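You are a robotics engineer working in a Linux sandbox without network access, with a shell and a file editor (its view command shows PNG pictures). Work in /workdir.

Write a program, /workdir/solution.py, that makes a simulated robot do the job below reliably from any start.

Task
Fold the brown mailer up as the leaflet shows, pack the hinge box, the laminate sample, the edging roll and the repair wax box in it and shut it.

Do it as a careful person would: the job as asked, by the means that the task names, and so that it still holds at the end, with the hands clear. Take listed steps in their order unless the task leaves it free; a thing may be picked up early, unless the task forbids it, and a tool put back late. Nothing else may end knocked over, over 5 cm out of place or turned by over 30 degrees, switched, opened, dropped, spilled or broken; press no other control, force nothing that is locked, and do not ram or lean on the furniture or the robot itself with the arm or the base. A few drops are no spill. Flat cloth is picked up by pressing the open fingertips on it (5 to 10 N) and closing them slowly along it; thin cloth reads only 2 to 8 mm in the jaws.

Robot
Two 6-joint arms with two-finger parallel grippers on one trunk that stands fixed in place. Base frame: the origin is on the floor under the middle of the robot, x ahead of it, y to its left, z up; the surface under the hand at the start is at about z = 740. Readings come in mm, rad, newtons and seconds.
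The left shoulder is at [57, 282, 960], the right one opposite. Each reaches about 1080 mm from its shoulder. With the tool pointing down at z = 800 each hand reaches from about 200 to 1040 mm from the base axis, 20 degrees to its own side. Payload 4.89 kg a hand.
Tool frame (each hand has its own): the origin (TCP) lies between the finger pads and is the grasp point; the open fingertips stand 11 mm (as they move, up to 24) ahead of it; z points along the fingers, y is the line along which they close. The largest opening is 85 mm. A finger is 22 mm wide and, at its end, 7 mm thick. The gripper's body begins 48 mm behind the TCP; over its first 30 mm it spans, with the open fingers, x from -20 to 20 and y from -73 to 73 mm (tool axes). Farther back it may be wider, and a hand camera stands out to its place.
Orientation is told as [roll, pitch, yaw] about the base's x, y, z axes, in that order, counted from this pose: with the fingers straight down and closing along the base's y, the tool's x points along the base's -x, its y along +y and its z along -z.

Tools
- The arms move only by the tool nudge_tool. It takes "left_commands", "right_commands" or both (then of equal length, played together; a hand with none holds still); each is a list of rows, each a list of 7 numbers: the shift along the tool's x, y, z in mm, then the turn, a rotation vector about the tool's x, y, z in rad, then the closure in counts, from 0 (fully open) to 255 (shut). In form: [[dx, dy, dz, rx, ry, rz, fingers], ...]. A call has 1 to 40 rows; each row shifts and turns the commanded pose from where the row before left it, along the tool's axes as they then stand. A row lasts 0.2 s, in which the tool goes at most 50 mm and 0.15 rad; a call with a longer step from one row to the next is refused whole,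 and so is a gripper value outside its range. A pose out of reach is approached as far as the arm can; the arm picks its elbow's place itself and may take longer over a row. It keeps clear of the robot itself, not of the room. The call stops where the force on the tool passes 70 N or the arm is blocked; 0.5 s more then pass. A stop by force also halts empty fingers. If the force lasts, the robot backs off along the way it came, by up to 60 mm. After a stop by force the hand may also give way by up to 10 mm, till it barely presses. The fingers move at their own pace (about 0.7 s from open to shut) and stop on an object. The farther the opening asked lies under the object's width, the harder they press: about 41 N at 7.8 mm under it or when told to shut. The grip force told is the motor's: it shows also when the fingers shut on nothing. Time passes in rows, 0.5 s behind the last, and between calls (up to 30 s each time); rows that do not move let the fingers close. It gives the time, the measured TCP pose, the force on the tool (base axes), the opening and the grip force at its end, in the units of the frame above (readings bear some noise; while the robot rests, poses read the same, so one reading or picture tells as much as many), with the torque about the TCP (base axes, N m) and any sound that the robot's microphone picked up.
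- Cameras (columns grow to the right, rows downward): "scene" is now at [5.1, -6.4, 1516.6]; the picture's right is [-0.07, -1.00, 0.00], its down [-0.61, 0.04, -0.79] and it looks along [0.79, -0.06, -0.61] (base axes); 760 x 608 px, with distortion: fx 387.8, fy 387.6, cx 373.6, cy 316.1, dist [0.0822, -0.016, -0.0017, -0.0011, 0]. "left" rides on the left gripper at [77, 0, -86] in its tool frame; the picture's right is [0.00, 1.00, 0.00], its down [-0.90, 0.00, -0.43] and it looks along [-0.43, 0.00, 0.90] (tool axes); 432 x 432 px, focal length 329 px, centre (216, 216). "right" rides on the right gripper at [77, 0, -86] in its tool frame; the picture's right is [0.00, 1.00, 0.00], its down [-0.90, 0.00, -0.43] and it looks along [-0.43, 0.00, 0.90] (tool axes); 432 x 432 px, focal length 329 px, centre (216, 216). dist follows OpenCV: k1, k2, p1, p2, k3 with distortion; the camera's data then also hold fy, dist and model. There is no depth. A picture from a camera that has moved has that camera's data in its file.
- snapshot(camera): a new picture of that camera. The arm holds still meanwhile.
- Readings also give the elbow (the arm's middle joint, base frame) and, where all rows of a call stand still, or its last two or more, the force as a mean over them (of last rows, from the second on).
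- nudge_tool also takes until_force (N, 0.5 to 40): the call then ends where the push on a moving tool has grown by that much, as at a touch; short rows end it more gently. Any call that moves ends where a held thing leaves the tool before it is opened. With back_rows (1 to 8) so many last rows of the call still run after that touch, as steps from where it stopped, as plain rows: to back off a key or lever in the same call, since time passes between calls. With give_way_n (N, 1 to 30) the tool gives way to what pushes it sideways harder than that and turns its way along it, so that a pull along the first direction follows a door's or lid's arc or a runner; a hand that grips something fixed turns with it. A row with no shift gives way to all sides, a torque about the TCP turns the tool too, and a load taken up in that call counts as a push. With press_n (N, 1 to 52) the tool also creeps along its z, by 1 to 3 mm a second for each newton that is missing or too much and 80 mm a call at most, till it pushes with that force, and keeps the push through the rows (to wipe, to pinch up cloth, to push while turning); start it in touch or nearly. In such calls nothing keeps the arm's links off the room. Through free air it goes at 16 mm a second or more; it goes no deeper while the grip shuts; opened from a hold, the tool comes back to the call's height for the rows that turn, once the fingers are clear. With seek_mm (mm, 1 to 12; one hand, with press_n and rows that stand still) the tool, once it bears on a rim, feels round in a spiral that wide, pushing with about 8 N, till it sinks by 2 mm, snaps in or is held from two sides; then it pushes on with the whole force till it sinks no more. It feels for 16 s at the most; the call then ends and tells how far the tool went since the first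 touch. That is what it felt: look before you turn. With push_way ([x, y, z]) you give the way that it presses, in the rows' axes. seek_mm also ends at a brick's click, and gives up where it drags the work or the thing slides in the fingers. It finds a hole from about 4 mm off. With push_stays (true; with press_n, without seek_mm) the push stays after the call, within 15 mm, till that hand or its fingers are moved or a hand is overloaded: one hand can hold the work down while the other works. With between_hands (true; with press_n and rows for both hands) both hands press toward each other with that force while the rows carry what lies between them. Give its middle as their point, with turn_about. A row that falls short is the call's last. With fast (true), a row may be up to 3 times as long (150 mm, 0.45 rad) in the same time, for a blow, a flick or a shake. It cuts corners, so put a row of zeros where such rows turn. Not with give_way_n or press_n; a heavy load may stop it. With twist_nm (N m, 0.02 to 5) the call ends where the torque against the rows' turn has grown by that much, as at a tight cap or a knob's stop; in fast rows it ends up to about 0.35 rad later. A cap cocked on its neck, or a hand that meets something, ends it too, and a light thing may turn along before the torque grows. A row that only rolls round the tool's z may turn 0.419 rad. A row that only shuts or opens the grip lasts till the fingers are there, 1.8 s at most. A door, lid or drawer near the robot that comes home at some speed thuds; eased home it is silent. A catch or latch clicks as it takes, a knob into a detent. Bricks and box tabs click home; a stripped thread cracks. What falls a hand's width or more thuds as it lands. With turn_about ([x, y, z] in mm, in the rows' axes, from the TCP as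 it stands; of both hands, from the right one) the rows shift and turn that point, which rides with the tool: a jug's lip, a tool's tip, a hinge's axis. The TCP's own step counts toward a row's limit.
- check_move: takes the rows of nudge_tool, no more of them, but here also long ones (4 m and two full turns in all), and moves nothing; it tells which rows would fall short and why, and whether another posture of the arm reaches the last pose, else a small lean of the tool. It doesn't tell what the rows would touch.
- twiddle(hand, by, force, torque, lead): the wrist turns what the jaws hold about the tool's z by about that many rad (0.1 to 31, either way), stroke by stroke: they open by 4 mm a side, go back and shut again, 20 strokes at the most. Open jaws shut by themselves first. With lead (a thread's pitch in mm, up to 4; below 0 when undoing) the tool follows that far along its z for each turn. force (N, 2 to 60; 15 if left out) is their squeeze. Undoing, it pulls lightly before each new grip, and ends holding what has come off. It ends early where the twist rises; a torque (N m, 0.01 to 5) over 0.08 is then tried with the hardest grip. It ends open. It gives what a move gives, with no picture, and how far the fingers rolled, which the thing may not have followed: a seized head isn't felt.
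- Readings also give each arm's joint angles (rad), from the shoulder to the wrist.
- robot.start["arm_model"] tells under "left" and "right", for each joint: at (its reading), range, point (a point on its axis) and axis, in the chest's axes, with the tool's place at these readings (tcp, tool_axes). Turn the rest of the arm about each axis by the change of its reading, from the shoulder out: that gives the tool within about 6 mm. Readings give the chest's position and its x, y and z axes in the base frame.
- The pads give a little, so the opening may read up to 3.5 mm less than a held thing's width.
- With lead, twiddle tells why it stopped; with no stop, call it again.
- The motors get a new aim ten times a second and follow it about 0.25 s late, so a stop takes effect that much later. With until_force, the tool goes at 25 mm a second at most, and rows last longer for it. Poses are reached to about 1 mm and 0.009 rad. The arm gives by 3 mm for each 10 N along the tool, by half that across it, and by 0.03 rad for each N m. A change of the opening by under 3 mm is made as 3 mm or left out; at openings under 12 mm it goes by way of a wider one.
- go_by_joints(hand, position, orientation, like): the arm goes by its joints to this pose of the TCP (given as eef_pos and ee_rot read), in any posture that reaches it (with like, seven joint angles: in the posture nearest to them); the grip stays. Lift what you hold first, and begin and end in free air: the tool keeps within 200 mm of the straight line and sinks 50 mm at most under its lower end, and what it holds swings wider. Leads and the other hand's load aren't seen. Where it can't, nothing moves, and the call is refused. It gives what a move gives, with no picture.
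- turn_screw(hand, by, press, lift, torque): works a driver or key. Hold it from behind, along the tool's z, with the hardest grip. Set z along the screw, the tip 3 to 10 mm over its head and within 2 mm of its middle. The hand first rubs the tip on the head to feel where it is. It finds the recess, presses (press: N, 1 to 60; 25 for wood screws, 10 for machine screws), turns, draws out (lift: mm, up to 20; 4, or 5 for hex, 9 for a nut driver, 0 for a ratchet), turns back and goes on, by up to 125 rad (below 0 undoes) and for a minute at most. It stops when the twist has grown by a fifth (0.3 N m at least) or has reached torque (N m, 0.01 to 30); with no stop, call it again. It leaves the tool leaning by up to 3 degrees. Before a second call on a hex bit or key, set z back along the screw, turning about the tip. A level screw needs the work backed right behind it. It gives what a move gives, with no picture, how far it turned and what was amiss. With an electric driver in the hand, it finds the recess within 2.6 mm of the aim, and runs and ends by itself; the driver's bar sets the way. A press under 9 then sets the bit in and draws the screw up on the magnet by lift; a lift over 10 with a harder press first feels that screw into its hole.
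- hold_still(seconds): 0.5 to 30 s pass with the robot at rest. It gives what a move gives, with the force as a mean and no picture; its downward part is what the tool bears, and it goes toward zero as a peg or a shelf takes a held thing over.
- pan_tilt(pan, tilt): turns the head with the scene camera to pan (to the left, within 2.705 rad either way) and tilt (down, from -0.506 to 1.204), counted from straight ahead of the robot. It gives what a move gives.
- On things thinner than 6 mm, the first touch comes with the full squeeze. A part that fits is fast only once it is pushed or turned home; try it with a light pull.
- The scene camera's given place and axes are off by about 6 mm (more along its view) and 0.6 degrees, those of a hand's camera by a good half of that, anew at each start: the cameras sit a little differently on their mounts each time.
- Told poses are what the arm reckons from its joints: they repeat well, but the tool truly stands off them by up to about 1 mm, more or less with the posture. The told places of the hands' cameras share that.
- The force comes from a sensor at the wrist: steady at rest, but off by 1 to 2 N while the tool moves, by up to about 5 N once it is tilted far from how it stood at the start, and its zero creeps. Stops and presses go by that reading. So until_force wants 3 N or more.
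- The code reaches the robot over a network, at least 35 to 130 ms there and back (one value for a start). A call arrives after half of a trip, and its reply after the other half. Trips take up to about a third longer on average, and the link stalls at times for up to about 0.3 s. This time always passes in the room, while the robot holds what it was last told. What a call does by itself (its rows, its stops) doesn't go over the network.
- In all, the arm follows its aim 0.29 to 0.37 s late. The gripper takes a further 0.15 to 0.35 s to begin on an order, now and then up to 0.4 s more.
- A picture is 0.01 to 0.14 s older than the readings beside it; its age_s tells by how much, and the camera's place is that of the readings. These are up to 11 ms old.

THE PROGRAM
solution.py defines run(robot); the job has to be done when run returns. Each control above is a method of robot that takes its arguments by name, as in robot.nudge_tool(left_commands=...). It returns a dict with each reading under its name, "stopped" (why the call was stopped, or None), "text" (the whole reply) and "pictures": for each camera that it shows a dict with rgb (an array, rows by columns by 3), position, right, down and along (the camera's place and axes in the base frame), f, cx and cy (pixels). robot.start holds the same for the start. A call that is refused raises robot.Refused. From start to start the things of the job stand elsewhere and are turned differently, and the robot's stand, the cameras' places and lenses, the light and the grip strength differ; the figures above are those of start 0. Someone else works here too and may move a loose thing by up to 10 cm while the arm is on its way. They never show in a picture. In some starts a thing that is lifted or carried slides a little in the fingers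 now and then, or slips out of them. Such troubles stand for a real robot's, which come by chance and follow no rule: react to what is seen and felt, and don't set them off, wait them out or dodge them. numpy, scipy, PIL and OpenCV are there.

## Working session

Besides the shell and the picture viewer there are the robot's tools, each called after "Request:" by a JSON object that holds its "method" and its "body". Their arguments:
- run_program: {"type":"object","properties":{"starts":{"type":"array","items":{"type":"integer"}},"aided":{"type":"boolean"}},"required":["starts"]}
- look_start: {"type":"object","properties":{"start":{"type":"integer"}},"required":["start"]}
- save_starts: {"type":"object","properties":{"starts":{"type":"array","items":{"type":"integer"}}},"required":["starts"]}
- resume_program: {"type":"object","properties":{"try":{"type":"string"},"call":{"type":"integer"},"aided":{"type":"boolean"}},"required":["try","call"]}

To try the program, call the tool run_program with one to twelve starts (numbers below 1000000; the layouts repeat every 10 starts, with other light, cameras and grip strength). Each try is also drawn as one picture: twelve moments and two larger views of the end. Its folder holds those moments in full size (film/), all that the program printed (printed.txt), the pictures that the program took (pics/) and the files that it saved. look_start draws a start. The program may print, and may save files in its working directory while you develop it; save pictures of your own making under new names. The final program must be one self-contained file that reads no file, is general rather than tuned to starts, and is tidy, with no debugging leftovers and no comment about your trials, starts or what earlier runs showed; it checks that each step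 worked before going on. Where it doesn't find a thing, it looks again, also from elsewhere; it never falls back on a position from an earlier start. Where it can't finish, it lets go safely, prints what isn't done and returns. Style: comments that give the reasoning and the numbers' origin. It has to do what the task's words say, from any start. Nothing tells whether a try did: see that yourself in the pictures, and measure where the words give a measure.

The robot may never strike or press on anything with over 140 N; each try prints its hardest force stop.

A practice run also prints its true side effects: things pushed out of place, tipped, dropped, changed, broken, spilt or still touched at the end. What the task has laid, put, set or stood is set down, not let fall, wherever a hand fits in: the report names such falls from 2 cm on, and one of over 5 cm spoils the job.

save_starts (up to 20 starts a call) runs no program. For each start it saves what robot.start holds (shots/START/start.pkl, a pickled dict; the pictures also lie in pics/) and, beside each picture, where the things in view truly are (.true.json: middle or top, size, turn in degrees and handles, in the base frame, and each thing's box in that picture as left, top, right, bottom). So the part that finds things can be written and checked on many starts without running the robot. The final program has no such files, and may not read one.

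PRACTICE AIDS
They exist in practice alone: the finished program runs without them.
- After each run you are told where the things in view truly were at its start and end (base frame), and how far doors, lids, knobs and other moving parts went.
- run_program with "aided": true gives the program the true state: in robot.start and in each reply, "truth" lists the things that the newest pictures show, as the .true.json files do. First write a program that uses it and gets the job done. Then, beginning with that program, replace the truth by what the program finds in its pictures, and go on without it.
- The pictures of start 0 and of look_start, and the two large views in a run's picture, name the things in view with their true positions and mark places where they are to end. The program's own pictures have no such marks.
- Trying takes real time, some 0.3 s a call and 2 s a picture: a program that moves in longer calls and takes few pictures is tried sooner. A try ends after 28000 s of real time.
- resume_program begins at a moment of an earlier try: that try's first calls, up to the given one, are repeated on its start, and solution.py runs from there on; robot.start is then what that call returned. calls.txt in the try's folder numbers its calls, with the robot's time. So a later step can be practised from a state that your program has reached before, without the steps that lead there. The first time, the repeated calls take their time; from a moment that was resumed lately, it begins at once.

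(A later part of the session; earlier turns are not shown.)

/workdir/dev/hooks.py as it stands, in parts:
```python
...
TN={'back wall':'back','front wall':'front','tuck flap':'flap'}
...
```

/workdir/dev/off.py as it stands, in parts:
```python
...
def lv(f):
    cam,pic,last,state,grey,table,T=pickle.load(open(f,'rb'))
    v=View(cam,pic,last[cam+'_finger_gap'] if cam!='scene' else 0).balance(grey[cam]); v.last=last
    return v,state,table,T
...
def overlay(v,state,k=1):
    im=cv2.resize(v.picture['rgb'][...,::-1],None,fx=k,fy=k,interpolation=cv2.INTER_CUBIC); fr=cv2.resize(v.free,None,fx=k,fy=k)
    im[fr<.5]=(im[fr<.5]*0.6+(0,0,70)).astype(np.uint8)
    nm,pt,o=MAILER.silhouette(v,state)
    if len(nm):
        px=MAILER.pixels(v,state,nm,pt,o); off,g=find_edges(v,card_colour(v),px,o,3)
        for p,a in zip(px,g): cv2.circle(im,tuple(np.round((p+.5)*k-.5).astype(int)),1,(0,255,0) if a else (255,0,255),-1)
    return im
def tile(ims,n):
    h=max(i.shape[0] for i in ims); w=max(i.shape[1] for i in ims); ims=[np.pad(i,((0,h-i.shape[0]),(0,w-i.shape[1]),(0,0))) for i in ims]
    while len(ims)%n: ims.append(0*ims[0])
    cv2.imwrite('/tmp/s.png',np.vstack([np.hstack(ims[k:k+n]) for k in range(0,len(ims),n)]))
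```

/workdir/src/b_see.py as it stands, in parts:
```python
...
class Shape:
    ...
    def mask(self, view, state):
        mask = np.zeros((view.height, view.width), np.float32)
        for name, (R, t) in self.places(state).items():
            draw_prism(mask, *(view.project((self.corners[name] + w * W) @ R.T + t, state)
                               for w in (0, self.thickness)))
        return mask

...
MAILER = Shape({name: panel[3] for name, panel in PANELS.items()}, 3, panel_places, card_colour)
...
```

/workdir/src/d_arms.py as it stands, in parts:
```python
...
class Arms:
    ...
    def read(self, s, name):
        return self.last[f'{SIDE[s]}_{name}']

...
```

```bash
cd /workdir && for s in 3 6 7; do echo "=== start $s"; sed -n '/#### step lower/,$p' runs/053_start$s/log.txt | sed -E 's/ (liw|low|lwt|riw|row|rwt|lbe|lfe|rbe|rfe)=[-0-9\/]+//g' | cut -c1-230 | grep -v "^  "; done
```

```text
=== start 3
#### step lower after call 382
383 lower_lid:1623 L[-104,-14,66]F[-2,-2,30] R[8,140,144]F[0,-1,1] | [0,0,1]y-0 bw=90 fw=90 llw=92 l=-16 rlw=93 tf=55
384 lower_lid:1624 L[-104,-14,66]F[-1,-2,30] R[8,61,172]F[1,2,0] | [0,0,1]y-0 bw=91 fw=90 llw=92 l=7 rlw=93 tf=55
385 lower_lid:1625 L[-104,-14,66]F[-1,-2,30] R[8,-23,124]F[1,2,2] | [0,0,1]y-0 bw=91 fw=90 llw=92 l=58 rlw=93 tf=55
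386 lower_lid:1627 L[-104,-14,66]F[-1,-2,30] | [0,0,1]y-0 bw=91 fw=90 llw=92 l=58 rlw=93 tf=55
387 lower_lid:1628 L[-104,-14,66]F[-1,-2,30] R[8,61,172]F[1,0,1] | [0,0,1]y-0 bw=91 fw=90 llw=92 l=32 rlw=93 tf=55
388 lower_lid:1629 L[-104,-14,66]F[0,-2,29] R[7,63,176]F[1,0,0] | [0,0,1]y-0 bw=91 fw=90 llw=92 l=32 rlw=93 tf=55
389 lower_lid:1629 L[-104,-14,66]F[0,-2,29] R[6,63,241]F[0,0,1] | [0,0,1]y-0 bw=91 fw=90 llw=92 l=32 rlw=93 tf=55
390 lower_lid:1630 L[-104,-14,66]F[-2,-3,30] R[198,3,230]F[0,-1,0] | [0,0,1]y-0 bw=91 fw=90 llw=92 l=32 rlw=93 tf=55
391 stand_by:1118 L[-104,-14,66]F[-3,-3,30] R[218,-7,160]F[0,-1,1] | [0,0,1]y-0 bw=91 fw=90 llw=92 l=32 rlw=93 tf=55
393 t=710 ## look [445] frame err [0.5, -0.9] -0.7 at [-3.1, 39.7] 0.5 bw=93/91 fw=90/90 llw=92/92 l=30/32 rlw=95/93 tf=55/55
#### step shut after call 393
394 shut:1642 L[-104,-15,66]F[-2,-2,30] R[23,0,213]F[0,0,0]g80/0 | [0,1,1]y0 bw=91 fw=90 llw=92 l=32 rlw=93 tf=55
395 shut:1643 L[-104,-15,66]F[-3,-3,30] R[23,-20,145]F[-1,0,1]g70/0 | [0,1,1]y0 fw=90 llw=92 l=39 rlw=93 tf=58
396 shut:1645 L[-104,-15,66]F[-2,-2,29] R[23,-34,85]F[2,-3,5]g41/2 | [0,1,1]y0 fw=90 llw=93 l=68 rlw=93 tf=114
397 shut:1647 L[-104,-15,66]F[-3,-2,30] R[23,-58,86]F[1,1,1] | [0,1,1]y0 fw=90 llw=93 l=71 rlw=93 tf=102
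398 shut:1648 L[-104,-15,66]F[-3,-2,29] R[23,-59,69]F[3,5,21] | [0,1,1]y0 fw=90 llw=100 l=82 rlw=93 tf=97
399 shut:1649 L[-104,-15,66]F[-3,-2,30] R[23,-60,68]F[3,5,20] | [0,1,1]y0 fw=90 llw=102 l=82 rlw=93 tf=96
400 shut:1650 L[-104,-15,66]F[-3,-2,29] R[23,-63,117]F[1,0,0] | [0,1,1]y0 fw=90 llw=103 l=82 rlw=93 tf=97
401 stand_by:1118 L[-104,-15,66]F[-3,-2,30] R[222,-6,172]F[1,-1,0] | [0,1,1]y0 bw=91 fw=90 llw=101 l=82 rlw=93 tf=97
403 t=735 ## look [455] frame err [0.8, -0.4] -0.4 at [-2.9, 39.6] 0.3 bw=92/91 fw=90/90 llw=92/101 l=95/82 rlw=95/93 tf=87/97
#### step end after call 403
404 leave_rim:1342 L[-103,-15,71]F[-1,0,-1] | [1,1,1]y0 bw=91 fw=90 llw=94 l=82 rlw=93 tf=97
405 leave_rim:1342 L[-103,-16,86]F[1,0,0] | [1,1,1]y1 bw=91 fw=90 llw=92 l=82 rlw=93 tf=97
406 leave_rim:1343 L[-163,-26,116]F[1,0,0] | [1,1,1]y1 llw=92 l=82 rlw=93 tf=97
407 stand_by:1118 L[-219,-10,161]F[1,0,0] | [1,1,1]y1 llw=92 l=82 rlw=93 tf=97
410 t=744 ## look [754] frame err [1.3, -0.5] -0.5 at [-0.7, 39.8] 0.7 bw=91/91 fw=89/90 llw=92/92 l=93/82 rlw=95/93 tf=84/97
=== start 6
#### step lower after call 398
399 lower_lid:1623 L[-9,140,146]F[-1,-1,1] R[107,-14,65]F[1,-2,31] | [1,1,1]y0 bw=90 fw=90 llw=93 l=-15 rlw=91 tf=55
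400 lower_lid:1624 L[-10,59,173]F[0,1,0] R[107,-14,65]F[0,-1,31] | [1,1,1]y0 bw=91 fw=90 llw=93 l=8 rlw=91 tf=54
401 lower_lid:1625 L[-10,-24,125]F[-1,1,1] R[107,-14,65]F[1,-2,31] | [1,1,1]y0 bw=91 fw=90 llw=93 l=58 rlw=91 tf=54
402 lower_lid:1627 R[107,-13,65]F[0,-2,31] | [1,1,1]y0 bw=91 fw=90 llw=93 l=58 rlw=91 tf=54
403 lower_lid:1628 L[-9,59,174]F[-1,0,0] R[107,-13,65]F[1,-1,31] | [1,1,1]y0 bw=91 fw=90 llw=93 l=32 rlw=91 tf=54
404 lower_lid:1629 L[-8,60,180]F[0,0,0] R[107,-13,65]F[0,-1,31] | [1,1,1]y0 bw=91 fw=90 llw=93 l=32 rlw=91 tf=54
405 lower_lid:1629 L[-8,60,244]F[-1,0,1] R[107,-13,65]F[1,-1,31] | [1,1,1]y0 bw=91 fw=90 llw=93 l=32 rlw=91 tf=54
406 lower_lid:1630 L[-199,1,230]F[-2,0,1] R[107,-13,65]F[1,-1,31] | [1,1,1]y0 bw=91 fw=90 llw=93 l=32 rlw=91 tf=54
407 stand_by:1118 L[-219,-8,160]F[-1,0,0] R[107,-13,65]F[1,-2,31] | [1,1,1]y0 bw=91 fw=90 llw=93 l=32 rlw=91 tf=54
409 t=736 ## look [443] frame err [-0.9, -0.6] -0.5 at [-2.9, 41.3] 1.2 bw=92/91 fw=91/90 llw=94/93 l=31/32 rlw=91/91 tf=54/54
#### step shut after call 409
410 shut:1642 L[-23,-1,214]F[0,0,-1]g80/0 R[107,-13,65]F[-1,0,30] | [1,1,1]y0 bw=91 fw=90 llw=93 l=32 rlw=91 tf=54
411 shut:1643 L[-23,-21,146]F[1,-1,0]g71/0 R[107,-13,65]F[1,-2,31] | [1,1,1]y0 fw=90 llw=93 l=39 rlw=91 tf=59
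412 shut:1645 L[-23,-35,85]F[0,-4,3]g42/2 R[107,-13,65]F[0,-1,30] | [0,1,1]y0 fw=90 llw=93 l=70 rlw=91 tf=110
413 shut:1647 L[-23,-59,87]F[0,2,3] R[107,-13,65]F[0,-1,31] | [0,1,1]y0 fw=90 llw=93 l=70 rlw=91 tf=102
414 shut:1648 L[-23,-65,59]F[0,-1,2] R[107,-13,65]F[0,-1,31] | [0,1,1]y0 fw=89 llw=93 l=91 rlw=91 tf=88
415 shut:1649 R[107,-13,65]F[1,-1,31] | [0,1,1]y0 fw=89 llw=93 l=91 rlw=91 tf=88
416 shut:1650 L[-24,-65,118]F[0,0,0] R[107,-13,65]F[0,-1,31] | [0,1,1]y0 fw=89 llw=93 l=91 rlw=91 tf=88
417 stand_by:1118 L[-224,-8,173]F[-1,0,0] R[107,-13,65]F[0,-1,30] | [0,1,1]y0 bw=91 fw=89 l=91 rlw=91 tf=88
419 t=762 ## look [457] frame err [-0.8, -0.7] -0.3 at [-3.2, 41.5] 1.0 bw=90/91 fw=91/89 l=96/91 rlw=91/91 tf=85/88
#### step end after call 419
420 leave_rim:1342 R[108,-13,70]F[0,0,0] | [0,1,1]y0 bw=91 fw=89 l=91 rlw=91 tf=88
421 leave_rim:1342 R[108,-12,85]F[0,0,0] | [0,1,1]y0 bw=91 fw=89 l=91 rlw=91 tf=88
422 leave_rim:1343 R[168,-23,115]F[-1,0,1] | [0,1,1]y0 fw=89 llw=93 l=91 rlw=91
423 stand_by:1118 R[220,-9,161]F[-1,0,0] | [0,1,1]y0 llw=93 l=91 rlw=91 tf=88
426 t=770 ## look [714] bw=91/91 fw=91/89 llw=94/93 l=45/91 rlw=91/91 tf=85/88
Traceback (most recent call last):
<run_path>.Trouble: the lid has come open again

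427 let_go:1673 L[-224,-8,172]F[-1,0,1] bw=91 fw=89 llw=93 l=91 rlw=91 tf=88
428 let_go:1674 L[-223,-6,177]F[-1,-1,0] bw=91 fw=89 llw=93 l=91 rlw=91 tf=88
429 let_go:1674 L[-223,-6,192]F[-1,0,1] bw=91 fw=89 llw=93 l=91 rlw=91 tf=88
430 let_go:1674 R[219,-6,167]F[-1,-1,0] bw=91 fw=89 llw=93 l=91 rlw=91 tf=88
431 let_go:1674 R[219,-7,181]F[-1,0,0] bw=91 fw=89 llw=93 l=91 rlw=91 tf=88
=== start 7
#### step lower after call 362
363 lower_lid:1623 L[-8,136,148]F[-1,1,0] R[105,-13,64]F[1,0,35] | [-1,0,1]y-0 bw=89 fw=90 llw=92 l=-15 rlw=93 tf=55
364 lower_lid:1624 L[-9,56,175]F[-1,1,0] R[105,-13,64]F[2,0,35] | [-1,0,1]y-0 bw=91 fw=90 llw=92 l=8 rlw=93 tf=55
365 lower_lid:1625 L[-9,-26,127]F[-1,1,2] R[105,-13,64]F[2,0,35] | [-1,0,1]y-0 bw=91 fw=90 llw=92 l=58 rlw=93 tf=55
366 lower_lid:1627 R[105,-13,64]F[2,-1,35] | [-1,0,1]y-0 bw=91 fw=90 llw=92 l=58 rlw=93 tf=55
367 lower_lid:1628 L[-9,57,175]F[0,0,0] R[105,-13,64]F[2,-1,35] | [-1,0,1]y-0 bw=91 fw=90 llw=92 l=32 rlw=93 tf=55
368 lower_lid:1629 L[-8,56,182]F[0,0,0] R[105,-13,64]F[1,-1,35] | [-1,0,1]y-0 bw=91 fw=90 llw=92 l=32 rlw=93 tf=55
369 lower_lid:1629 L[-9,56,246]F[-1,0,0] R[105,-13,64]F[2,0,34] | [-1,0,1]y-0 bw=91 fw=90 llw=92 l=32 rlw=93 tf=55
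370 lower_lid:1630 L[-199,0,232]F[-1,0,0] R[105,-13,64]F[3,0,35] | [-1,0,1]y-0 bw=91 fw=90 llw=92 l=32 rlw=93 tf=55
371 stand_by:1118 L[-219,-11,161]F[-1,0,0] R[105,-13,64]F[2,-1,35] | [-1,0,1]y-0 bw=91 fw=90 llw=92 l=32 rlw=93 tf=55
373 t=675 ## look [387] frame err [0.6, -0.5] 0.3 at [-1.9, 41.4] 2.7 bw=89/91 fw=93/90 llw=93/92 l=38/32 rlw=93/93 tf=4/55
#### step shut after call 373
374 shut:1642 L[-24,-3,215]F[0,0,0]g80/0 R[105,-12,64]F[1,0,35] | [-1,0,1]y-0 bw=91 fw=90 llw=92 l=32 rlw=93 tf=55
375 shut:1643 L[-24,-24,147]F[0,0,0]g71/0 R[105,-12,64]F[2,-1,34] | [-1,0,1]y-0 fw=90 llw=92 l=39 rlw=93 tf=56
376 shut:1645 L[-24,-37,87]F[1,-1,2]g42/1 R[105,-12,64]F[2,0,35] | [-1,0,1]y-0 fw=90 llw=92 l=68 rlw=93 tf=108
377 shut:1647 L[-24,-61,89]F[0,2,3] R[105,-12,64]F[2,0,35] | [-1,0,1]y-0 fw=89 llw=92 l=68 rlw=93 tf=102
378 shut:1648 L[-24,-68,60]F[0,0,2]g84/0 R[105,-12,64]F[2,0,35] | [-1,0,1]y-0 fw=89 llw=92 l=90 rlw=93 tf=90
379 shut:1649 R[105,-12,64]F[2,0,35] | [-1,0,1]y-0 fw=89 llw=92 l=90 rlw=93 tf=89
380 shut:1650 L[-24,-67,119]F[0,0,0]g84/0 R[105,-12,64]F[2,-1,35] | [-1,0,1]y-0 fw=89 llw=92 l=90 rlw=93 tf=89
381 stand_by:1118 L[-223,-10,174]F[-1,0,0]g84/0 R[105,-12,64]F[2,-1,35] | [-1,0,1]y-0 bw=91 fw=89 l=90 rlw=93 tf=89
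383 t=699 ## look [440] frame err [0.5, -0.6] 0.4 at [-1.8, 41.4] 2.8 bw=91/91 fw=93/89 l=89/90 rlw=93/93 tf=90/89
#### step end after call 383
384 leave_rim:1342 R[105,-10,67]F[0,-1,1] | [0,1,1]y-0 bw=91 fw=89 l=90 rlw=93 tf=89
385 leave_rim:1342 R[104,-10,82]F[0,0,0] | [0,1,1]y-0 bw=91 fw=89 l=90 rlw=93 tf=89
386 leave_rim:1343 R[165,-21,112]F[0,0,0] | [0,1,1]y-0 llw=92 l=90 rlw=93 tf=89
387 stand_by:1118 R[220,-8,158]F[0,0,0] | [0,1,1]y-0 llw=92 l=90 rlw=93 tf=89
390 t=708 ## look [640] bw=91/91 fw=93/89 llw=93/92 l=88/90 rlw=93/93 tf=90/89
```

View /workdir/runs/053_start3/film.png

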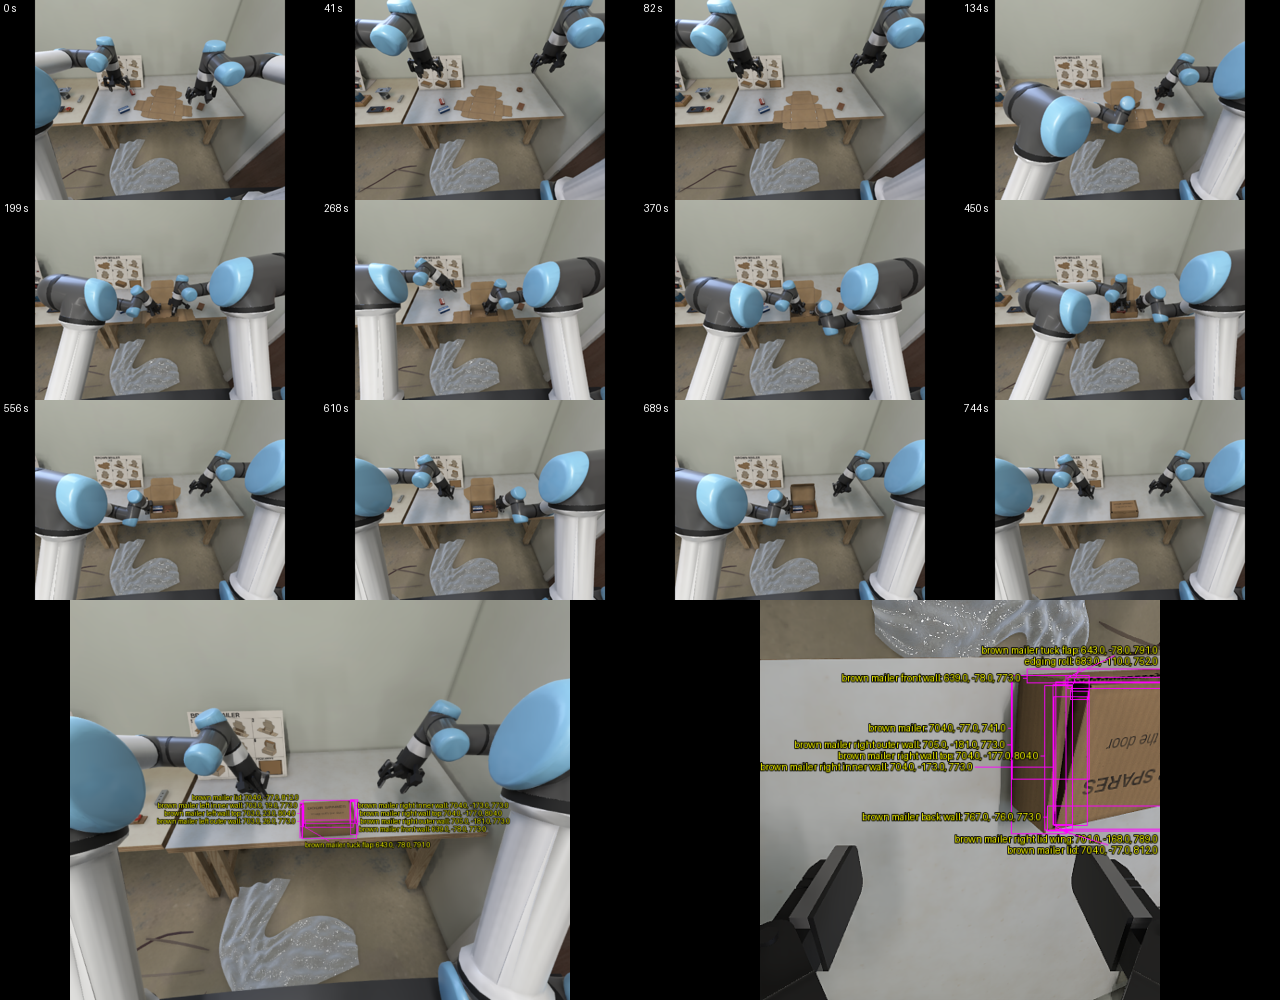

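```bash
cd /workdir && cat src/g_pack.py; sed -n '/#### step p1/,/#### step lower/p' runs/053_start3/log.txt | sed -E 's/ (liw|low|lwt|riw|row|rwt|lbe|lfe|rbe|rfe)=[-0-9\/]+//g' | cut -c1-200 | grep -E "##"; grep -n "^ITEMS" -A6 src/c_find.py
```

```text
# ---------------------------------------------------------------- packing
# Inside, the tray measures 190 x 125 mm. The large things go along the back wall and the small ones
# before them. The lid's wings need 7 mm along the sides, and its flap 8 mm along the front.

FLOOR = 3


def places_for(name, s):
    """Where the gripper's width lets it set a thing down, and where the thing is to end: (u, v)."""
    if name in LARGE:
        u = s * (82 - ITEMS[name][1][0] / 2)
        return (u, 0), (u, 36)
    return ((s * 20, -20), (s * 48, -20)) if name == WAX else ((s * 33, -20),) * 2


class Packer(Tray):
    def __init__(self, robot):
        super().__init__(robot)
        self.holder, self.packed = 0, []

    def hold_rim(self, s, depth):
        """Hand s presses on top of its side wall, leaning out of the way; the other one lets go."""
        arms, F, R = self.arms, self.frame, ori(az(s, 0), 32, az(s, -66))
        if self.holder != s:
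            arms.move(s, F.pose((s * 190, -10, 150), R), F.pose((s * 115, -14, 100), R), gap=0)
            arms.move(s, F.pose((s * 107, -14, 80), R), step=15)
        arms.move(s, F.pose((s * 107, -14, 71), R),
                  F.pose((s * (107 - depth / 20), -14 - depth / 10, 71 - depth), R), step=5)
        if arms.force(s)[2] < 4:
            raise Trouble('the hand does not bear on the side wall')
        if self.holder == -s:
            self.leave_rim()
        self.holder = s

    def leave_rim(self):
        s, self.holder = self.holder, 0
        self.arms.lift(s, 20)
        self.arms.move(s, self.arms.shifted(s, self.frame.R @ (s * 60, -10, 30)))
        self.stand_by(s)

    def beside(self, s, u=270, height=125):
        """On the way between the tray and the table, clear of the lid's wing."""
        R = self.arms.aim[s][1]
        return self.frame.pose((s * u, -12, height), self.frame.R.T @ R, tips(45))

    def placed(self, name, place):
        return Item(name, ITEMS[name][1], *self.frame.world((*place, 0))[:2], self.frame.yaw)

    def inside(self, item):
        u, v, _ = self.frame.local(item.frame.o)
        return abs(u) < 98 and abs(v) < 64

    def peer(self, s, u, v=5):
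        """A picture from over the tray, or from over the table beside it."""
        self.arms.move(s, (*self.frame.pose((u, v, 120), ori(), tips(FULL_GAP)), FULL_GAP), rest=2)
        return self.view(s)

    def shove(self, s, start, end, R, gap):
        """Fingertips on the floor of the tray push a thing to its place."""
        def at(p, w):
            return (*self.frame.pose((*p, w), R, tips(gap)), gap)

        self.arms.move(s, at(start, 90), at(start, 35))
        if not self.arms.move(s, at(start, 11), step=8, touch=10):
            self.arms.move(s, at(end, 11), step=6, rest=1)
            self.arms.move(s, at(0.9 * np.array(end) + 0.1 * np.array(start), 14))
        self.arms.lift(s, 105)

    def drag(self, s, item, xy, yaw):
        """Two fingertips press on a thing with about 10 N and move it: they grip it better than
        what it lies on does. The camera is kept off the lid and the other hand."""
        arms, F, gap = self.arms, self.frame, 26
        turn = 0 if item.round else wrap(yaw - item.frame.yaw, 180)
        camera = F.yaw + az(s, -65)
        if not item.round:
            camera += wrap(item.frame.yaw + turn / 2 + 90 - camera, 180) - turn / 2
        arms.move(s, *[(*grip_pose(item.xy, w, ori(camera), gap), gap) for w in (120, 92)])
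        if arms.move(s, grip_pose(item.xy, 12, ori(camera), gap), step=8, touch=4):
            w = arms.height(s) - 3
            arms.move(s, grip_pose(item.xy, w, ori(camera), gap))
            arms.move(s, grip_pose(xy, w, ori(camera + turn), gap), step=6, rest=1)
        arms.lift(s, 120 - arms.height(s))

    def find_fallen(self, s, name):
        """Looks under the hand, in the tray, beside it and all over. It may lie on any face."""
        a, b, c = ITEMS[name][1]
        sizes = [(a, b, c), (a, c, b), (b, c, a)]
        self.arms.lift(s, max(120 - self.arms.height(s), 10))
        u, v, _ = self.frame.local(self.arms.pose(s)[0])
        for place in ((u, v if abs(u) > 230 else 5), (s * 10, 5), (s * 190, 5), (s * 330, 40)):
            view = self.peer(s, *place)
            item = self.spot(name, [view], 8, 0, sizes)
            if item:
                self.items[name] = self.inside(item) and self.spot(name, [view], 8, FLOOR, sizes) or item
                return
        self.items[name] = self.search(name, [s])

    def free_fallen(self, s, name):
        """One move toward a fallen thing's lying where it can be gripped; False once it does."""
        F, item = self.frame, self.items[name]
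        u, v, _ = F.local(item.footprint()).T
        if self.inside(item):
            goal = self.placed(name, places_for(name, s)[0])
        else:
            goal = Item(name, item.size, *F.world((s * 220, 20, 0))[:2], item.frame.yaw)
        if item.size != ITEMS[name][1]:
            across = item.frame.R[:2, 1]
            self.drag(s, item, item.xy + 32 * across * np.sign(across @ (goal.xy - item.xy)),
                      item.frame.yaw)
        elif (goal.distance(item.footprint()).max() > 7 if self.inside(item) else
              ((abs(u) < 150) & (v < 130)).any()):
            self.drag(s, item, goal.xy, goal.frame.yaw)
        else:
            return False
        self.find_fallen(s, name)
        return True

    def put_in(self, s, name):
        """One go at getting a thing from where it lies to its place; returns whether it is there."""
        arms, F, item = self.arms, self.frame, self.items[name]
        (u, v), end = places_for(name, s)
        xy, R = F.world((u, v, 0))[:2], F.R @ ori(az(s, 0) if name in LARGE else -90)
        width = item.size[PACK_AXIS[name]]
        if self.inside(item):
            Q = R if item.round else rot(W, wrap(item.frame.yaw - F.yaw, 180)) @ R
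            arms.move(s, (*grip_pose(item.xy, 100, Q, width), width + 10))
            if not self.close_on(s, item.xy, Q, width, 10, FLOOR):
                self.find_fallen(s, name)
                return False
        else:
            arms.move(s, self.beside(s))
            if not self.take(s, name, lambda it: self.grasp(s, it, [PACK_AXIS[name]], [0])):
                self.bring(name, F.world(BLANK_POINTS))
                return False
            # It travels just above the other things, and rises only to cross the wall.
            arms.move(s, arms.shifted(s, 18 * W), grip_pose(F.world((s * 230, -5, 0))[:2], 38, R, width),
                      *[grip_pose(F.world((a, -5, 0))[:2], 90, R, width) for a in (s * 175, u)], step=35)
        self.set_down(s, xy, R, width, FLOOR)
        arms.move(s, grip_pose(xy, 90, R, width), step=25)
        if name in LARGE:
            self.shove(s, (u, -38), (u, 0.5), ori(-90, 6, 90), 15)
        elif name == WAX:
            self.shove(s, (-s * 34, v), (-s * 1.5, v), ori(-90, 12, az(s, 0)), 0)
        self.items[name] = self.placed(name, end)
        self.packed.append(name)
        return True

    def arrange(self, s):
        """Checks the things that this hand has packed, and corrects any that lies 5 mm off."""
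        for _ in range(5):
            view = self.peer(s, s * 25)
            for name in (name for name in self.packed if self.sides[name] == s):
                item = self.spot(name, [view], 8, FLOOR)
                if not (item and self.inside(item)):
                    self.packed.remove(name)
                    return
                self.items[name], goal = item, self.placed(name, places_for(name, s)[1])
                if goal.distance(item.footprint()).max() > 5:
                    self.drag(s, item, goal.xy, goal.frame.yaw)
                    break
            else:
                return

    def pack(self, name):
        s = self.sides[name]
        if self.holder != -s:
            self.hold_rim(-s, 10)
        for _ in range(12):
            try:
                if self.free_fallen(s, name) or not self.put_in(s, name):
                    continue
            except Slipped:
                print(f'The {name} slipped out of the fingers.')
            else:
                self.arrange(s)
                if name in self.packed:
                    self.arms.move(s, self.beside(s))
                    return
            self.find_fallen(s, name)
        raise Trouble(f'the {name} could not be put in')
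#### step p1 after call 210
217 ## spot hinge hinge [-314, 41, 9] err [0.9, -0.6] 0.1 tilt 0 misfit 0.6 
220 ## spot hinge hinge [-314, 41, 9] err [0.6, -0.6] 0.1 tilt 0 misfit 0.7 
238 ## spot hinge hinge [-42, 34, 12] err [1.7, -0.8] -0.1 tilt 0 misfit 1.0 
#### step p2 after call 239
243 ## spot repai repai [-345, 142, 8] err [0.1, -0.2] -0.3 tilt 0 misfit 0.6 
246 ## spot repai repai [-345, 142, 8] err [-0.5, -0.0] -0.3 tilt 0 misfit 0.7 
264 ## spot hinge hinge [-42, 34, 12] err [1.6, -0.5] -0.1 tilt 0 misfit 1.0 
264 ## spot repai repai [-48, -22, 11] err [1.5, -0.9] 0.7 tilt 0 misfit 0.6 
#### step p3 after call 265
276 ## spot lamin lamin [310, 33, 9] err [-0.9, 0.8] -0.2 tilt 0 misfit 0.9 
279 ## spot lamin lamin [310, 33, 9] err [-1.6, 1.2] 0.1 tilt 0 misfit 0.8 
297 ## spot lamin lamin [44, 36, 12] err [-1.6, 0.7] 0.8 tilt 0 misfit 0.7 
#### step p4 after call 298
302 ## spot edgin edgin [366, 255, 9] err [-0.0, 0.1] 0 tilt 0 misfit 0.9 
305 ## spot edgin edgin [366, 255, 9] err [0.4, 0.3] 0 tilt 0 misfit 1.5 
317 ## spot lamin lamin [44, 36, 12] err [-2.3, 1.1] 0.7 tilt 0 misfit 0.5 
317 ## spot edgin edgin [32, -20, 12] err [-0.2, 0.2] 0 tilt 0 misfit 0.8 
#### step rwing after call 318
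322 t=556 ## look [409] frame err [0.4, -0.7] 0.0 at [-3.5, 38.8] 0.0 bw=87/89 fw=91/90 l=-23/-26
337 t=594 ## look [442] frame err [0.2, -0.5] -0.1 at [-3.3, 38.8] 0.1 bw=88/89 fw=91/90 l=-24/-27 rlw=95/93
#### step lwing after call 337
347 t=610 ## look [458] frame err [1.3, 0.2] 0.1 at [-3.3, 38.8] 0.1 bw=88/89 fw=91/90 l=-24/-27 rlw=95/93
362 t=646 ## look [520] frame err [1.3, -0.0] 0.1 at [-3.3, 39.0] 0.3 bw=88/89 fw=90/90 llw=91/92 l=-24/-27 rlw=95/93
#### step flap after call 362
371 t=662 ## look [479] frame err [0.4, -0.4] -0.1 at [-3.3, 39.0] 0.3 bw=89/89 fw=90/90 llw=92/92 l=-25/-27 rlw=95/93
382 t=689 ## look [480] frame err [0.5, -0.4] -0.3 at [-3.1, 39.0] 0.3 bw=90/90 fw=90/90 llw=92/92 l=-16/-16 rlw=95/93
#### step lower after call 382
53:ITEMS = {'hinge box': ('blue', (80, 45, 18)), 'repair wax box': ('red', (70, 35, 17)),
54-         'laminate sample': ('brown', (70, 45, 18)), 'edging roll': ('brown', (54, 54, 19))}
55-WAX, ROLL = 'repair wax box', 'edging roll'
56-
57-
58-class Item:
59-    def __init__(self, name, size, x, y, yaw, misfit=0.0):
```

```bash
cd /workdir && cat dev/off.py; sed -n '/^class View/,$p' src/b_see.py; sed -n '1,/^def track/p' src/c_find.py
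```

```text
import glob,pickle,os
exec(''.join(open(f).read() for f in sorted(glob.glob('/workdir/src/*.py'))))
_h=open('/workdir/dev/hooks.py').read(); exec(_h[:_h.index('class Proxy')])
def lv(f):
    cam,pic,last,state,grey,table,T=pickle.load(open(f,'rb'))
    v=View(cam,pic,last[cam+'_finger_gap'] if cam!='scene' else 0).balance(grey[cam]); v.last=last
    return v,state,table,T
def tstate(state,T):
    F=tframe(T); s=dict(state)
    if F: s.update(x=F.x,y=F.y,yaw=F.yaw)
    s.update({TN.get(n,n):t['now'] for n,t in T.items() if 'now' in t}); return s
def overlay(v,state,k=1):
    im=cv2.resize(v.picture['rgb'][...,::-1],None,fx=k,fy=k,interpolation=cv2.INTER_CUBIC); fr=cv2.resize(v.free,None,fx=k,fy=k)
    im[fr<.5]=(im[fr<.5]*0.6+(0,0,70)).astype(np.uint8)
    nm,pt,o=MAILER.silhouette(v,state)
    if len(nm):
        px=MAILER.pixels(v,state,nm,pt,o); off,g=find_edges(v,card_colour(v),px,o,3)
        for p,a in zip(px,g): cv2.circle(im,tuple(np.round((p+.5)*k-.5).astype(int)),1,(0,255,0) if a else (255,0,255),-1)
    return im
def tile(ims,n):
    h=max(i.shape[0] for i in ims); w=max(i.shape[1] for i in ims); ims=[np.pad(i,((0,h-i.shape[0]),(0,w-i.shape[1]),(0,0))) for i in ims]
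    while len(ims)%n: ims.append(0*ims[0])
    cv2.imwrite('/tmp/s.png',np.vstack([np.hstack(ims[k:k+n]) for k in range(0,len(ims),n)]))
class View:
    """A picture with its camera. `state` holds the corrections to the camera's told place."""

    def __init__(self, camera, picture, gap=85):
        self.camera, self.picture = camera, picture
        self.rgb = cv2.GaussianBlur(picture['rgb'].astype(np.float32), (0, 0), 0.7) + 4
        self.height, self.width = self.rgb.shape[:2]
        self.free = np.ones((self.height, self.width), np.float32)
        if camera != 'scene':
            # The hand's own fingers fill the foot of its picture: the sides when they are open,
            # the middle when they are shut.
            self.free[254:] = 0
            if gap > 80:
                self.free[:400, 116:316] = 1
            elif gap < 3:
                self.free[:320, :166] = self.free[:320, 266:] = 1

    def balance(self, grey):
        self.rgb = self.rgb / np.float32(grey)
        log = np.log(self.rgb)
        self.warm, self.red = log[..., 0] - log[..., 2], log[..., 0] - log[..., 1]
        # Exposure changes from picture to picture, so lightness counts from its bright parts.
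        self.light = log.mean(2) - np.percentile(log.mean(2)[self.free > 0], 85)
        return self

    def place(self, state):
        told = np.stack([self.picture[k] for k in ('right', 'down', 'along')], 1)
        c = np.array([state.get((self.camera, i), 0.0) for i in range(6)])
        return self.picture['position'] + told @ c[:3], told @ rot(c[3:], 1)

    def project(self, points, state):
        eye, axes = self.place(state)
        d, c = (np.asarray(points, float) - eye) @ axes, self.picture
        x, y = (np.clip(d[..., i] / np.maximum(d[..., 2], 10), -3, 3) for i in (0, 1))
        if 'dist' in c:
            k1, k2, p1, p2 = c['dist'][:4]
            r = np.minimum(x * x + y * y, 3)
            k = 1 + k1 * r + k2 * r * r
            x, y = (x * k + 2 * p1 * x * y + p2 * (r + 2 * x * x),
                    y * k + 2 * p2 * x * y + p1 * (r + 2 * y * y))
        return np.stack([c['f'] * x + c['cx'], c.get('fy', c['f']) * y + c['cy']], -1) - 0.5


def sample(image, pixels):
    pixels = np.float32(pixels)
    flat = pixels.ndim == 2
    pixels = pixels[None] if flat else pixels
    out = cv2.remap(image, pixels[..., 0], pixels[..., 1], cv2.INTER_LINEAR)
    return out[0] if flat else out


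def grid(xs, ys, z=TABLE_Z):
    x, y = np.meshgrid(xs, ys, indexing='ij')
    return np.stack([x, y, np.full(x.shape, z)], -1)


def table_grey(view):
    """Colour of the table: the middle of the less warm part of what lies before the robot."""
    pixels = view.project(grid(np.arange(680, 950, 6), np.arange(-480, 480, 6)), {})
    rgb = sample(view.rgb, pixels)[sample(view.free, pixels) > 0.99]
    rgb = rgb[rgb.sum(1) > 0.6 * np.median(rgb.sum(1))]
    warm = np.log(rgb[:, 0] / rgb[:, 2])
    return np.median(rgb[warm < np.percentile(warm, 15) + 0.15], 0)


def box_frame(state):
    return Frame(state['x'], state['y'], state['yaw'])


def panel_places(state):
    """Rotation and shift that take each panel from the flat blank to the room."""
    frame = box_frame(state)
    places = {'base': (frame.R, frame.o)}
    for name, (parent, crease, axis, _) in PANELS.items():
        if parent:
            Q, c = rot(axis, state.get(name, 0.0)), np.array([*crease, 1.5])
            R, t = places[parent]
            places[name] = R @ Q, R @ (c - Q @ c) + t
    return places


def draw_prism(mask, low, high):
    low, high = (np.round(p * 16).astype(np.int32) for p in (low, high))
    for face in (low, high):
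        cv2.fillPoly(mask, [face], 1, shift=4)
    for side in np.stack([low, np.roll(low, 1, 0), np.roll(high, 1, 0), high], 1):
        cv2.fillConvexPoly(mask, side, 1, shift=4)


class Shape:
    """Flat outlines with a thickness, each placed by places(state); `colour` maps a view to
    1 where it shows the shape's colour and 0 where it shows the table."""

    def __init__(self, outlines, thickness, places, colour):
        self.thickness, self.places, self.colour = thickness, places, colour
        self.corners, self.rims = {}, {}
        for name, outline in outlines.items():
            corners = np.array([(u, v, 0.0) for u, v in outline])
            rim = []
            for a, b in zip(corners, np.roll(corners, -1, 0)):
                n = max(1, round(norm(b - a) / 5))
                rim += [(a + (b - a) * (i + 0.5) / n, (b - a) / norm(b - a)) for i in range(n)]
            self.corners[name], self.rims[name] = corners, np.array(rim)

    def mask(self, view, state):
        mask = np.zeros((view.height, view.width), np.float32)
        for name, (R, t) in self.places(state).items():
            draw_prism(mask, *(view.project((self.corners[name] + w * W) @ R.T + t, state)
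                               for w in (0, self.thickness)))
        return mask

    def silhouette(self, view, state):
        """Points of the shape on its outline in the picture, with the outward direction there."""
        mask = self.mask(view, state)
        names, points, outward = [], [], []
        for name, (R, t) in self.places(state).items():
            rim, along = self.rims[name][:, 0], self.rims[name][:, 1]
            low, high, ahead = (view.project((rim + d) @ R.T + t, state)
                                for d in (0, self.thickness * W, along))
            across = (ahead - low)[:, ::-1] * (1, -1)
            across /= np.linalg.norm(across, axis=1, keepdims=True) + 1e-9
            for n in (across, -across):
                upper = (((high - low) * n).sum(1) > 0)[:, None]
                pixel = np.where(upper, high, low)
                keep = sample(view.free, pixel) > 0.99
                for step in (2, 5):
                    keep &= sample(mask, pixel + step * n) < 0.3
                names += [name] * int(keep.sum())
                points.append((rim + upper * self.thickness * W)[keep])
                outward.append(n[keep])
        return np.array(names), np.vstack(points), np.vstack(outward)

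    def pixels(self, view, state, names, points, outward):
        world = np.zeros_like(points)
        for name, (R, t) in self.places(state).items():
            own = names == name
            world[own] = points[own] @ R.T + t
        return view.project(world, state) + state.get((view.camera, 'blur'), 0.0) * outward


def card_colour(view):
    return np.clip(view.warm / CARD_WARMTH, 0, 1)


MAILER = Shape({name: panel[3] for name, panel in PANELS.items()}, 3, panel_places, card_colour)


def find_edges(view, colour, pixels, outward, reach):
    """Offset along each outward direction at which the colour gives way to bare table."""
    steps = np.arange(-reach - 4, reach + 4.1, 0.5)
    line = pixels[:, None] + outward[:, None] * steps[:, None]
    profile, light, free = (sample(image, line) for image in (colour, view.light, view.free))
    inner, outer = (cv2.filter2D(profile, -1, np.float32([k]) / 5)
                    for k in ([1] * 5 + [0] * 6, [0] * 6 + [1] * 5))
    drop = inner - outer
    rows = np.arange(len(pixels))
    best = 8 + np.argmax((drop - 0.25 * np.abs(steps) / reach)[:, 8:-8], 1)
    near = best[:, None] + np.arange(-5, 6)
    slope = np.maximum(profile[rows[:, None], near - 1] - profile[rows[:, None], near + 1], 0) ** 2
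    offset = (slope * steps[near]).sum(1) / (slope.sum(1) + 1e-9)
    # The black grippers are colourless too, but far darker than the table in any shadow.
    good = ((drop[rows, best] > 0.45) & (profile[rows, best + 7] < 0.35)
            & (light[rows, best + 7] > -1.3)
            & (np.minimum(free[rows, best - 8], free[rows, best + 8]) > 0.99))
    return offset, good


def fit(shape, views, state, spread, reaches=(12, 6, 3, 3)):
    """Moves the entries of state named in spread (their uncertainties) until the shape's outline
    lies on the edges in the views. Returns the new state and the number of points that agree."""
    keys, sigma = list(spread), np.array(list(spread.values()), float)
    state = {**{k: 0.0 for k in keys}, **state}
    start = np.array([state[k] for k in keys], float)
    colours, agree = [shape.colour(view) for view in views], 0
    for reach in reaches:
        rows, misses = [], []
        for view, colour in zip(views, colours):
            names, points, outward = shape.silhouette(view, state)
            if not len(names):
                continue
            pixels = shape.pixels(view, state, names, points, outward)
            offset, good = find_edges(view, colour, pixels, outward, reach)
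            names, points, outward, pixels = names[good], points[good], outward[good], pixels[good]
            moved = [shape.pixels(view, {**state, k: state[k] + 0.05}, names, points, outward)
                     for k in keys]
            rows.append(np.stack([((m - pixels) * outward).sum(1) / 0.05 for m in moved], 1))
            misses.append(offset[good])
        if not rows:
            return state, 0
        J, miss = np.vstack(rows), np.concatenate(misses)
        now, step = np.array([state[k] for k in keys]), np.zeros(len(keys))
        # Neighbouring points share their errors, so a point counts as good to 2 pixels only.
        for scale in np.geomspace(reach, max(0.7, reach / 6), 6):
            weight = 0.25 / (1 + ((miss - J @ step) / scale) ** 2) ** 2
            step = np.linalg.solve(J.T @ (J * weight[:, None]) + np.diag(sigma ** -2),
                                   J.T @ (weight * miss) + (start - now) / sigma ** 2)
        state = {**state, **dict(zip(keys, now + step))}
        agree = int((np.abs(miss - J @ step) < 1.5).sum())
    return state, agree


def search_state(views, state, ranges):
    """Tries each entry of state over its range (low, high, step) and keeps the value at which the
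    mailer covers most card and least else. The arms, black and blue, count for neither."""
    evidence = []
    for view in views:
        # Log(red / green) is over 0.15 for the card and under 0.11 for the brownish floor.
        card = np.clip((view.red - 0.125) / 0.04, -1, 1)
        evidence.append(card * view.free * ((view.light > -1) | (card > 0)) * (view.warm > -0.2))

    def score(trial):
        return sum(float((MAILER.mask(v, trial) * e).sum()) for v, e in zip(views, evidence))

    for key, (low, high, step) in list(ranges.items()) * min(2, len(ranges)):
        values = np.arange(low, high + step / 2, step)
        scores = np.array([score({**state, key: value}) for value in values])
        # Where card lies before card, many values do as well: then the expected one stands.
        close = values[scores > scores.max() - 60]
        state = {**state, key: float(close[np.argmin(abs(close - state.get(key, 0)))])}
    return state


def track(views, state, angles, slack):
    """The mailer in these views, starting from its expected state. Its place may be off by about
    `slack`; each panel named in `angles` may stand anywhere in the range given."""
    if slack > 10:
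        state = search_state(views, state, {key: (state[key] - d, state[key] + d, d / 12) for key, d
                                            in (('x', 100), ('y', 100), ('yaw', 30))})
    state = search_state(views, state, {key: (*span, 5) for key, span in angles.items()})
    spread = {key: 6 if key in angles else 3 if abs(state.get(key, 0)) > 5 else 1
              for key in PANELS if key != 'base'}
    return fit(MAILER, views, state, {**spread, 'x': slack, 'y': slack, 'yaw': slack / 3},
               (12, 8, 4, 3, 3))


def find_table(view, state):
    """x of the table's front edge and y of its middle. The grey top ends in brown at its front
    (a wooden edge) and at its left (the side of the next table)."""
    xs, ys = np.arange(450, 760, 2.0), np.arange(-450, 450, 10.0)
    edge = grey_end(view, state, grid(xs[::-1], ys).swapaxes(0, 1))[0]
    xs, ys = np.arange(edge + 40, edge + 300, 10.0), np.arange(350, 800, 2.0)
    return edge, grey_end(view, state, grid(xs, ys))[1] - TABLE_SIZE[1] / 2


def grey_end(view, state, lines):
    """The place at which most of these parallel lines on the table pass from grey to brown."""
    pixels = view.project(lines, state)
    brown = np.clip(sample(view.warm, pixels) / 0.25, 0, 1)
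    rise = cv2.filter2D(brown, -1, np.float32([[-1] * 8 + [0] + [2] * 4]) / 8, anchor=(8, 0))
    rise[cv2.erode(sample(view.free, pixels), np.ones((1, 17))) < 0.99] = 0
    step = int(np.argmax(np.maximum(rise, 0).sum(0)[8:-6])) + 8
    slope = np.maximum(np.diff(brown[rise[:, step] > 0.3, step - 5:step + 6].sum(0)), 0) ** 2
    if slope.sum() < 1:
        raise Trouble('the edge of the table is not in sight')
    near = lines[0, step - 5:step + 6]
    return slope @ (near[1:] + near[:-1]) / 2 / slope.sum()


def on_table(points, table, margin=0):
    x, y = points[..., 0] - table[0], points[..., 1] - table[1]
    return (x > margin) & (x < TABLE_SIZE[0] - margin) & (abs(y) < TABLE_SIZE[1] / 2 - margin)


def find_blank(view, state, table):
    """Pose of the flat blank and how well it matches (1 at best): a map of the table is searched
    for card inside its outline and none in a band around it, at every turn."""
    cell, half = 4, 85
    xs, ys = (np.arange(a, b, cell) for a, b in ((table[0] - 400, table[0] + 1000),
                                                 (table[1] - 800, table[1] + 800)))
    points = grid(xs, ys)
    pixels = view.project(points, state)
    card = np.float32((2 * sample(card_colour(view), pixels) - 1) * on_table(points, table))
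    best = (-1, 0, 0, 0)
    for yaw in range(-180, 180, 4):
        inside = np.zeros((2 * half + 1,) * 2, np.float32)
        for corners in MAILER.corners.values():
            cells = (corners @ rot(W, yaw).T)[:, 1::-1] / cell + half
            cv2.fillPoly(inside, [np.round(cells).astype(np.int32)], 1)
        pattern = 2 * inside - cv2.dilate(inside, np.ones((11, 11)))
        _, top, _, (j, i) = cv2.minMaxLoc(cv2.matchTemplate(card, pattern, cv2.TM_CCORR))
        best = max(best, (top / np.abs(pattern).sum(), xs[i + half], ys[j + half], yaw))
    return dict(zip(('x', 'y', 'yaw'), map(float, best[1:]))), best[0]


# The things to pack: colour and size (length, width, height), measured in the pictures.
ITEMS = {'hinge box': ('blue', (80, 45, 18)), 'repair wax box': ('red', (70, 35, 17)),
         'laminate sample': ('brown', (70, 45, 18)), 'edging roll': ('brown', (54, 54, 19))}
WAX, ROLL = 'repair wax box', 'edging roll'


class Item:
    def __init__(self, name, size, x, y, yaw, misfit=0.0):
        self.name, self.size, self.misfit = name, size, misfit
        self.frame, self.xy = Frame(x, y, yaw), np.array([x, y])
        self.round = size[0] == size[1]

    def distance(self, points):
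        """From points to the item, as seen from above."""
        p = abs(self.frame.local(points)[..., :2])
        if self.round:
            return np.linalg.norm(p, axis=-1) - self.size[0] / 2
        return np.linalg.norm(np.maximum(p - np.array(self.size[:2]) / 2, 0), axis=-1)

    def footprint(self):
        a, b = self.size[0] / 2, self.size[1] / 2
        if self.round:
            return self.frame.world([(a * cosd(t), a * sind(t), 0) for t in range(0, 360, 15)])
        return self.frame.world([(a, b, 0), (-a, b, 0), (-a, -b, 0), (a, -b, 0)])


def colour_masks(view, colour):
    """Pixels that are surely, and that are faintly, of a colour. Log(red / green) is 0.43 of the
    warmth for card, in light or shade, 0.57 of it for the two brown things, and more for red."""
    if colour == 'blue':
        strength, sure, faint = -view.warm, 0.5, 0.2
    elif colour == 'red':
        strength, sure, faint = (view.red - 0.6 * view.warm) * (view.warm > 0), 0.2, 0.075
    else:
        rusty = cv2.GaussianBlur(view.red - 0.45 * view.warm, (0, 0), 0.8) > 0.03
        strength, sure, faint = view.red * (view.red < 0.7 * view.warm + 0.03) * rusty, 0.275, 0.235
    strength = cv2.GaussianBlur(strength * (view.free > 0) * (view.light > -2.1), (0, 0), 0.7)
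    return np.uint8(strength > sure), np.uint8(strength > faint)


def on_plane(view, state, pixel, z):
    """The point at height z that a pixel shows, found by Newton's method for any lens."""
    eye, axes = view.place(state)
    c = view.picture
    ray = axes @ ((pixel[0] - c['cx']) / c['f'], (pixel[1] - c['cy']) / c['f'], 1)
    point = eye + ray * (z - eye[2]) / min(ray[2], -0.05)
    for _ in range(3):
        at, dx, dy = view.project([point, point + U, point + V], state)
        point[:2] += np.linalg.lstsq(np.stack([dx - at, dy - at], 1), pixel - at, rcond=None)[0]
    return point


def fit_item(view, state, name, size, hull, middle, floor):
    """Lays a block of this size so that it reaches as far as the hull in 24 directions."""
    ways = np.array([(cosd(a), sind(a)) for a in range(0, 360, 15)]).T
    seen = (hull @ ways).max(0) + 0.5
    scale = norm(middle - view.place(state)[0]) / view.picture['f']

    low = size[2] if name == 'laminate sample' and size[2] < 20 else 0    # its sides are plywood

    def misses(p):
        foot = Item(name, size, *p[:3]).footprint() + floor * W
        corners = np.vstack([foot + low * W, foot + size[2] * W])
        reach = (view.project(corners, state) @ ways).max(0)
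        return np.append((reach + p[3] - seen) * scale, p[3] * 2)

    yaw = min(range(0, 180, 15), key=lambda a: norm(misses((*middle[:2], a, 0))))
    best = least_squares(misses, (*middle[:2], yaw, 0), loss='soft_l1', max_nfev=25)
    return Item(name, size, *best.x[:3], misfit=float(np.sqrt(np.mean(best.fun ** 2))))


def find_item(view, state, name, allowed, floor=0.0, sizes=None):
    """Best match for the item among the patches of its colour at allowed places, or None."""
    colour, size = ITEMS[name]
    sure, faint = colour_masks(view, colour)
    count, labels, stats, centres = cv2.connectedComponentsWithStats(faint)
    areas = stats[:, cv2.CC_STAT_AREA]
    found = []
    for k in np.flatnonzero(np.bincount(labels[sure > 0], minlength=count) > 12):
        middle = on_plane(view, state, centres[k], TABLE_Z + floor + size[2] / 2)
        scale = norm(middle - view.place(state)[0]) / view.picture['f']
        if not (350 < areas[k] * scale ** 2 < 7000 and allowed(middle)):
            continue
        patch = labels == k
        if colour != 'brown':
            # A white band 18 mm wide parts a thin coloured line from the rest of a box's top.
            apart = cv2.distanceTransform(np.uint8(~patch), cv2.DIST_L2, 3) * scale
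            patch = (apart < 24) & (faint > 0) & (areas[labels] > 5)
        hull = cv2.convexHull(cv2.findNonZero(np.uint8(patch)))[:, 0]
        found += [fit_item(view, state, name, s, hull, middle, floor) for s in sizes or [size]]
    return min(found, key=lambda item: item.misfit, default=None)
```

```bash
cd /workdir && cat > /tmp/e3.py <<'EOF'
exec(open('/workdir/dev/off.py').read())
ims=[]
for r,ns in (('053_start6',(424,425,426)),('053_start3',(408,409,410))):
    L=[lv(f'runs/{r}/v{n}.pkl') for n in ns]; state=L[0][1]; views=[l[0] for l in L]
    ts={**state,**{TN.get(n,n):t['now'] for n,t in L[-1][3].items() if 'now' in t}}
    for v in views:
        card=np.clip((v.red-0.125)/0.04,-1,1); e=card*v.free*((v.light>-1)|(card>0))*(v.warm>-0.2)
        sc=[float((MAILER.mask(v,{**state,'lid':a})*e).sum()) for a in (0,20,45,60,70,80,85,90)]
        print(r,v.camera,np.round(np.array(sc)-sc[-1]))
        im=overlay(v,ts); ims.append(im if v.camera!='scene' else cv2.resize(im[180:396,270:486],None,fx=2,fy=2))
tile(ims,3)
EOF
python3 /tmp/e3.py
```

```text
053_start6 right [-6470. -3671.    46.  -326.  -811.  -742.  -481.     0.]
053_start6 left [-1009. -1009.    69.  -455.  -919.  -826.  -520.     0.]
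053_start6 scene [-2787. -1742.   -11.     0.     0.     0.     0.     0.]
053_start3 right [-2027. -1964.   -50.  -677. -1066.  -861.  -512.     0.]
053_start3 left [-7015. -3685.   -54.  -649. -1063.  -850.  -486.     0.]
053_start3 scene [-2872. -1830.   -84.    -4.     0.     0.     0.     0.]
```

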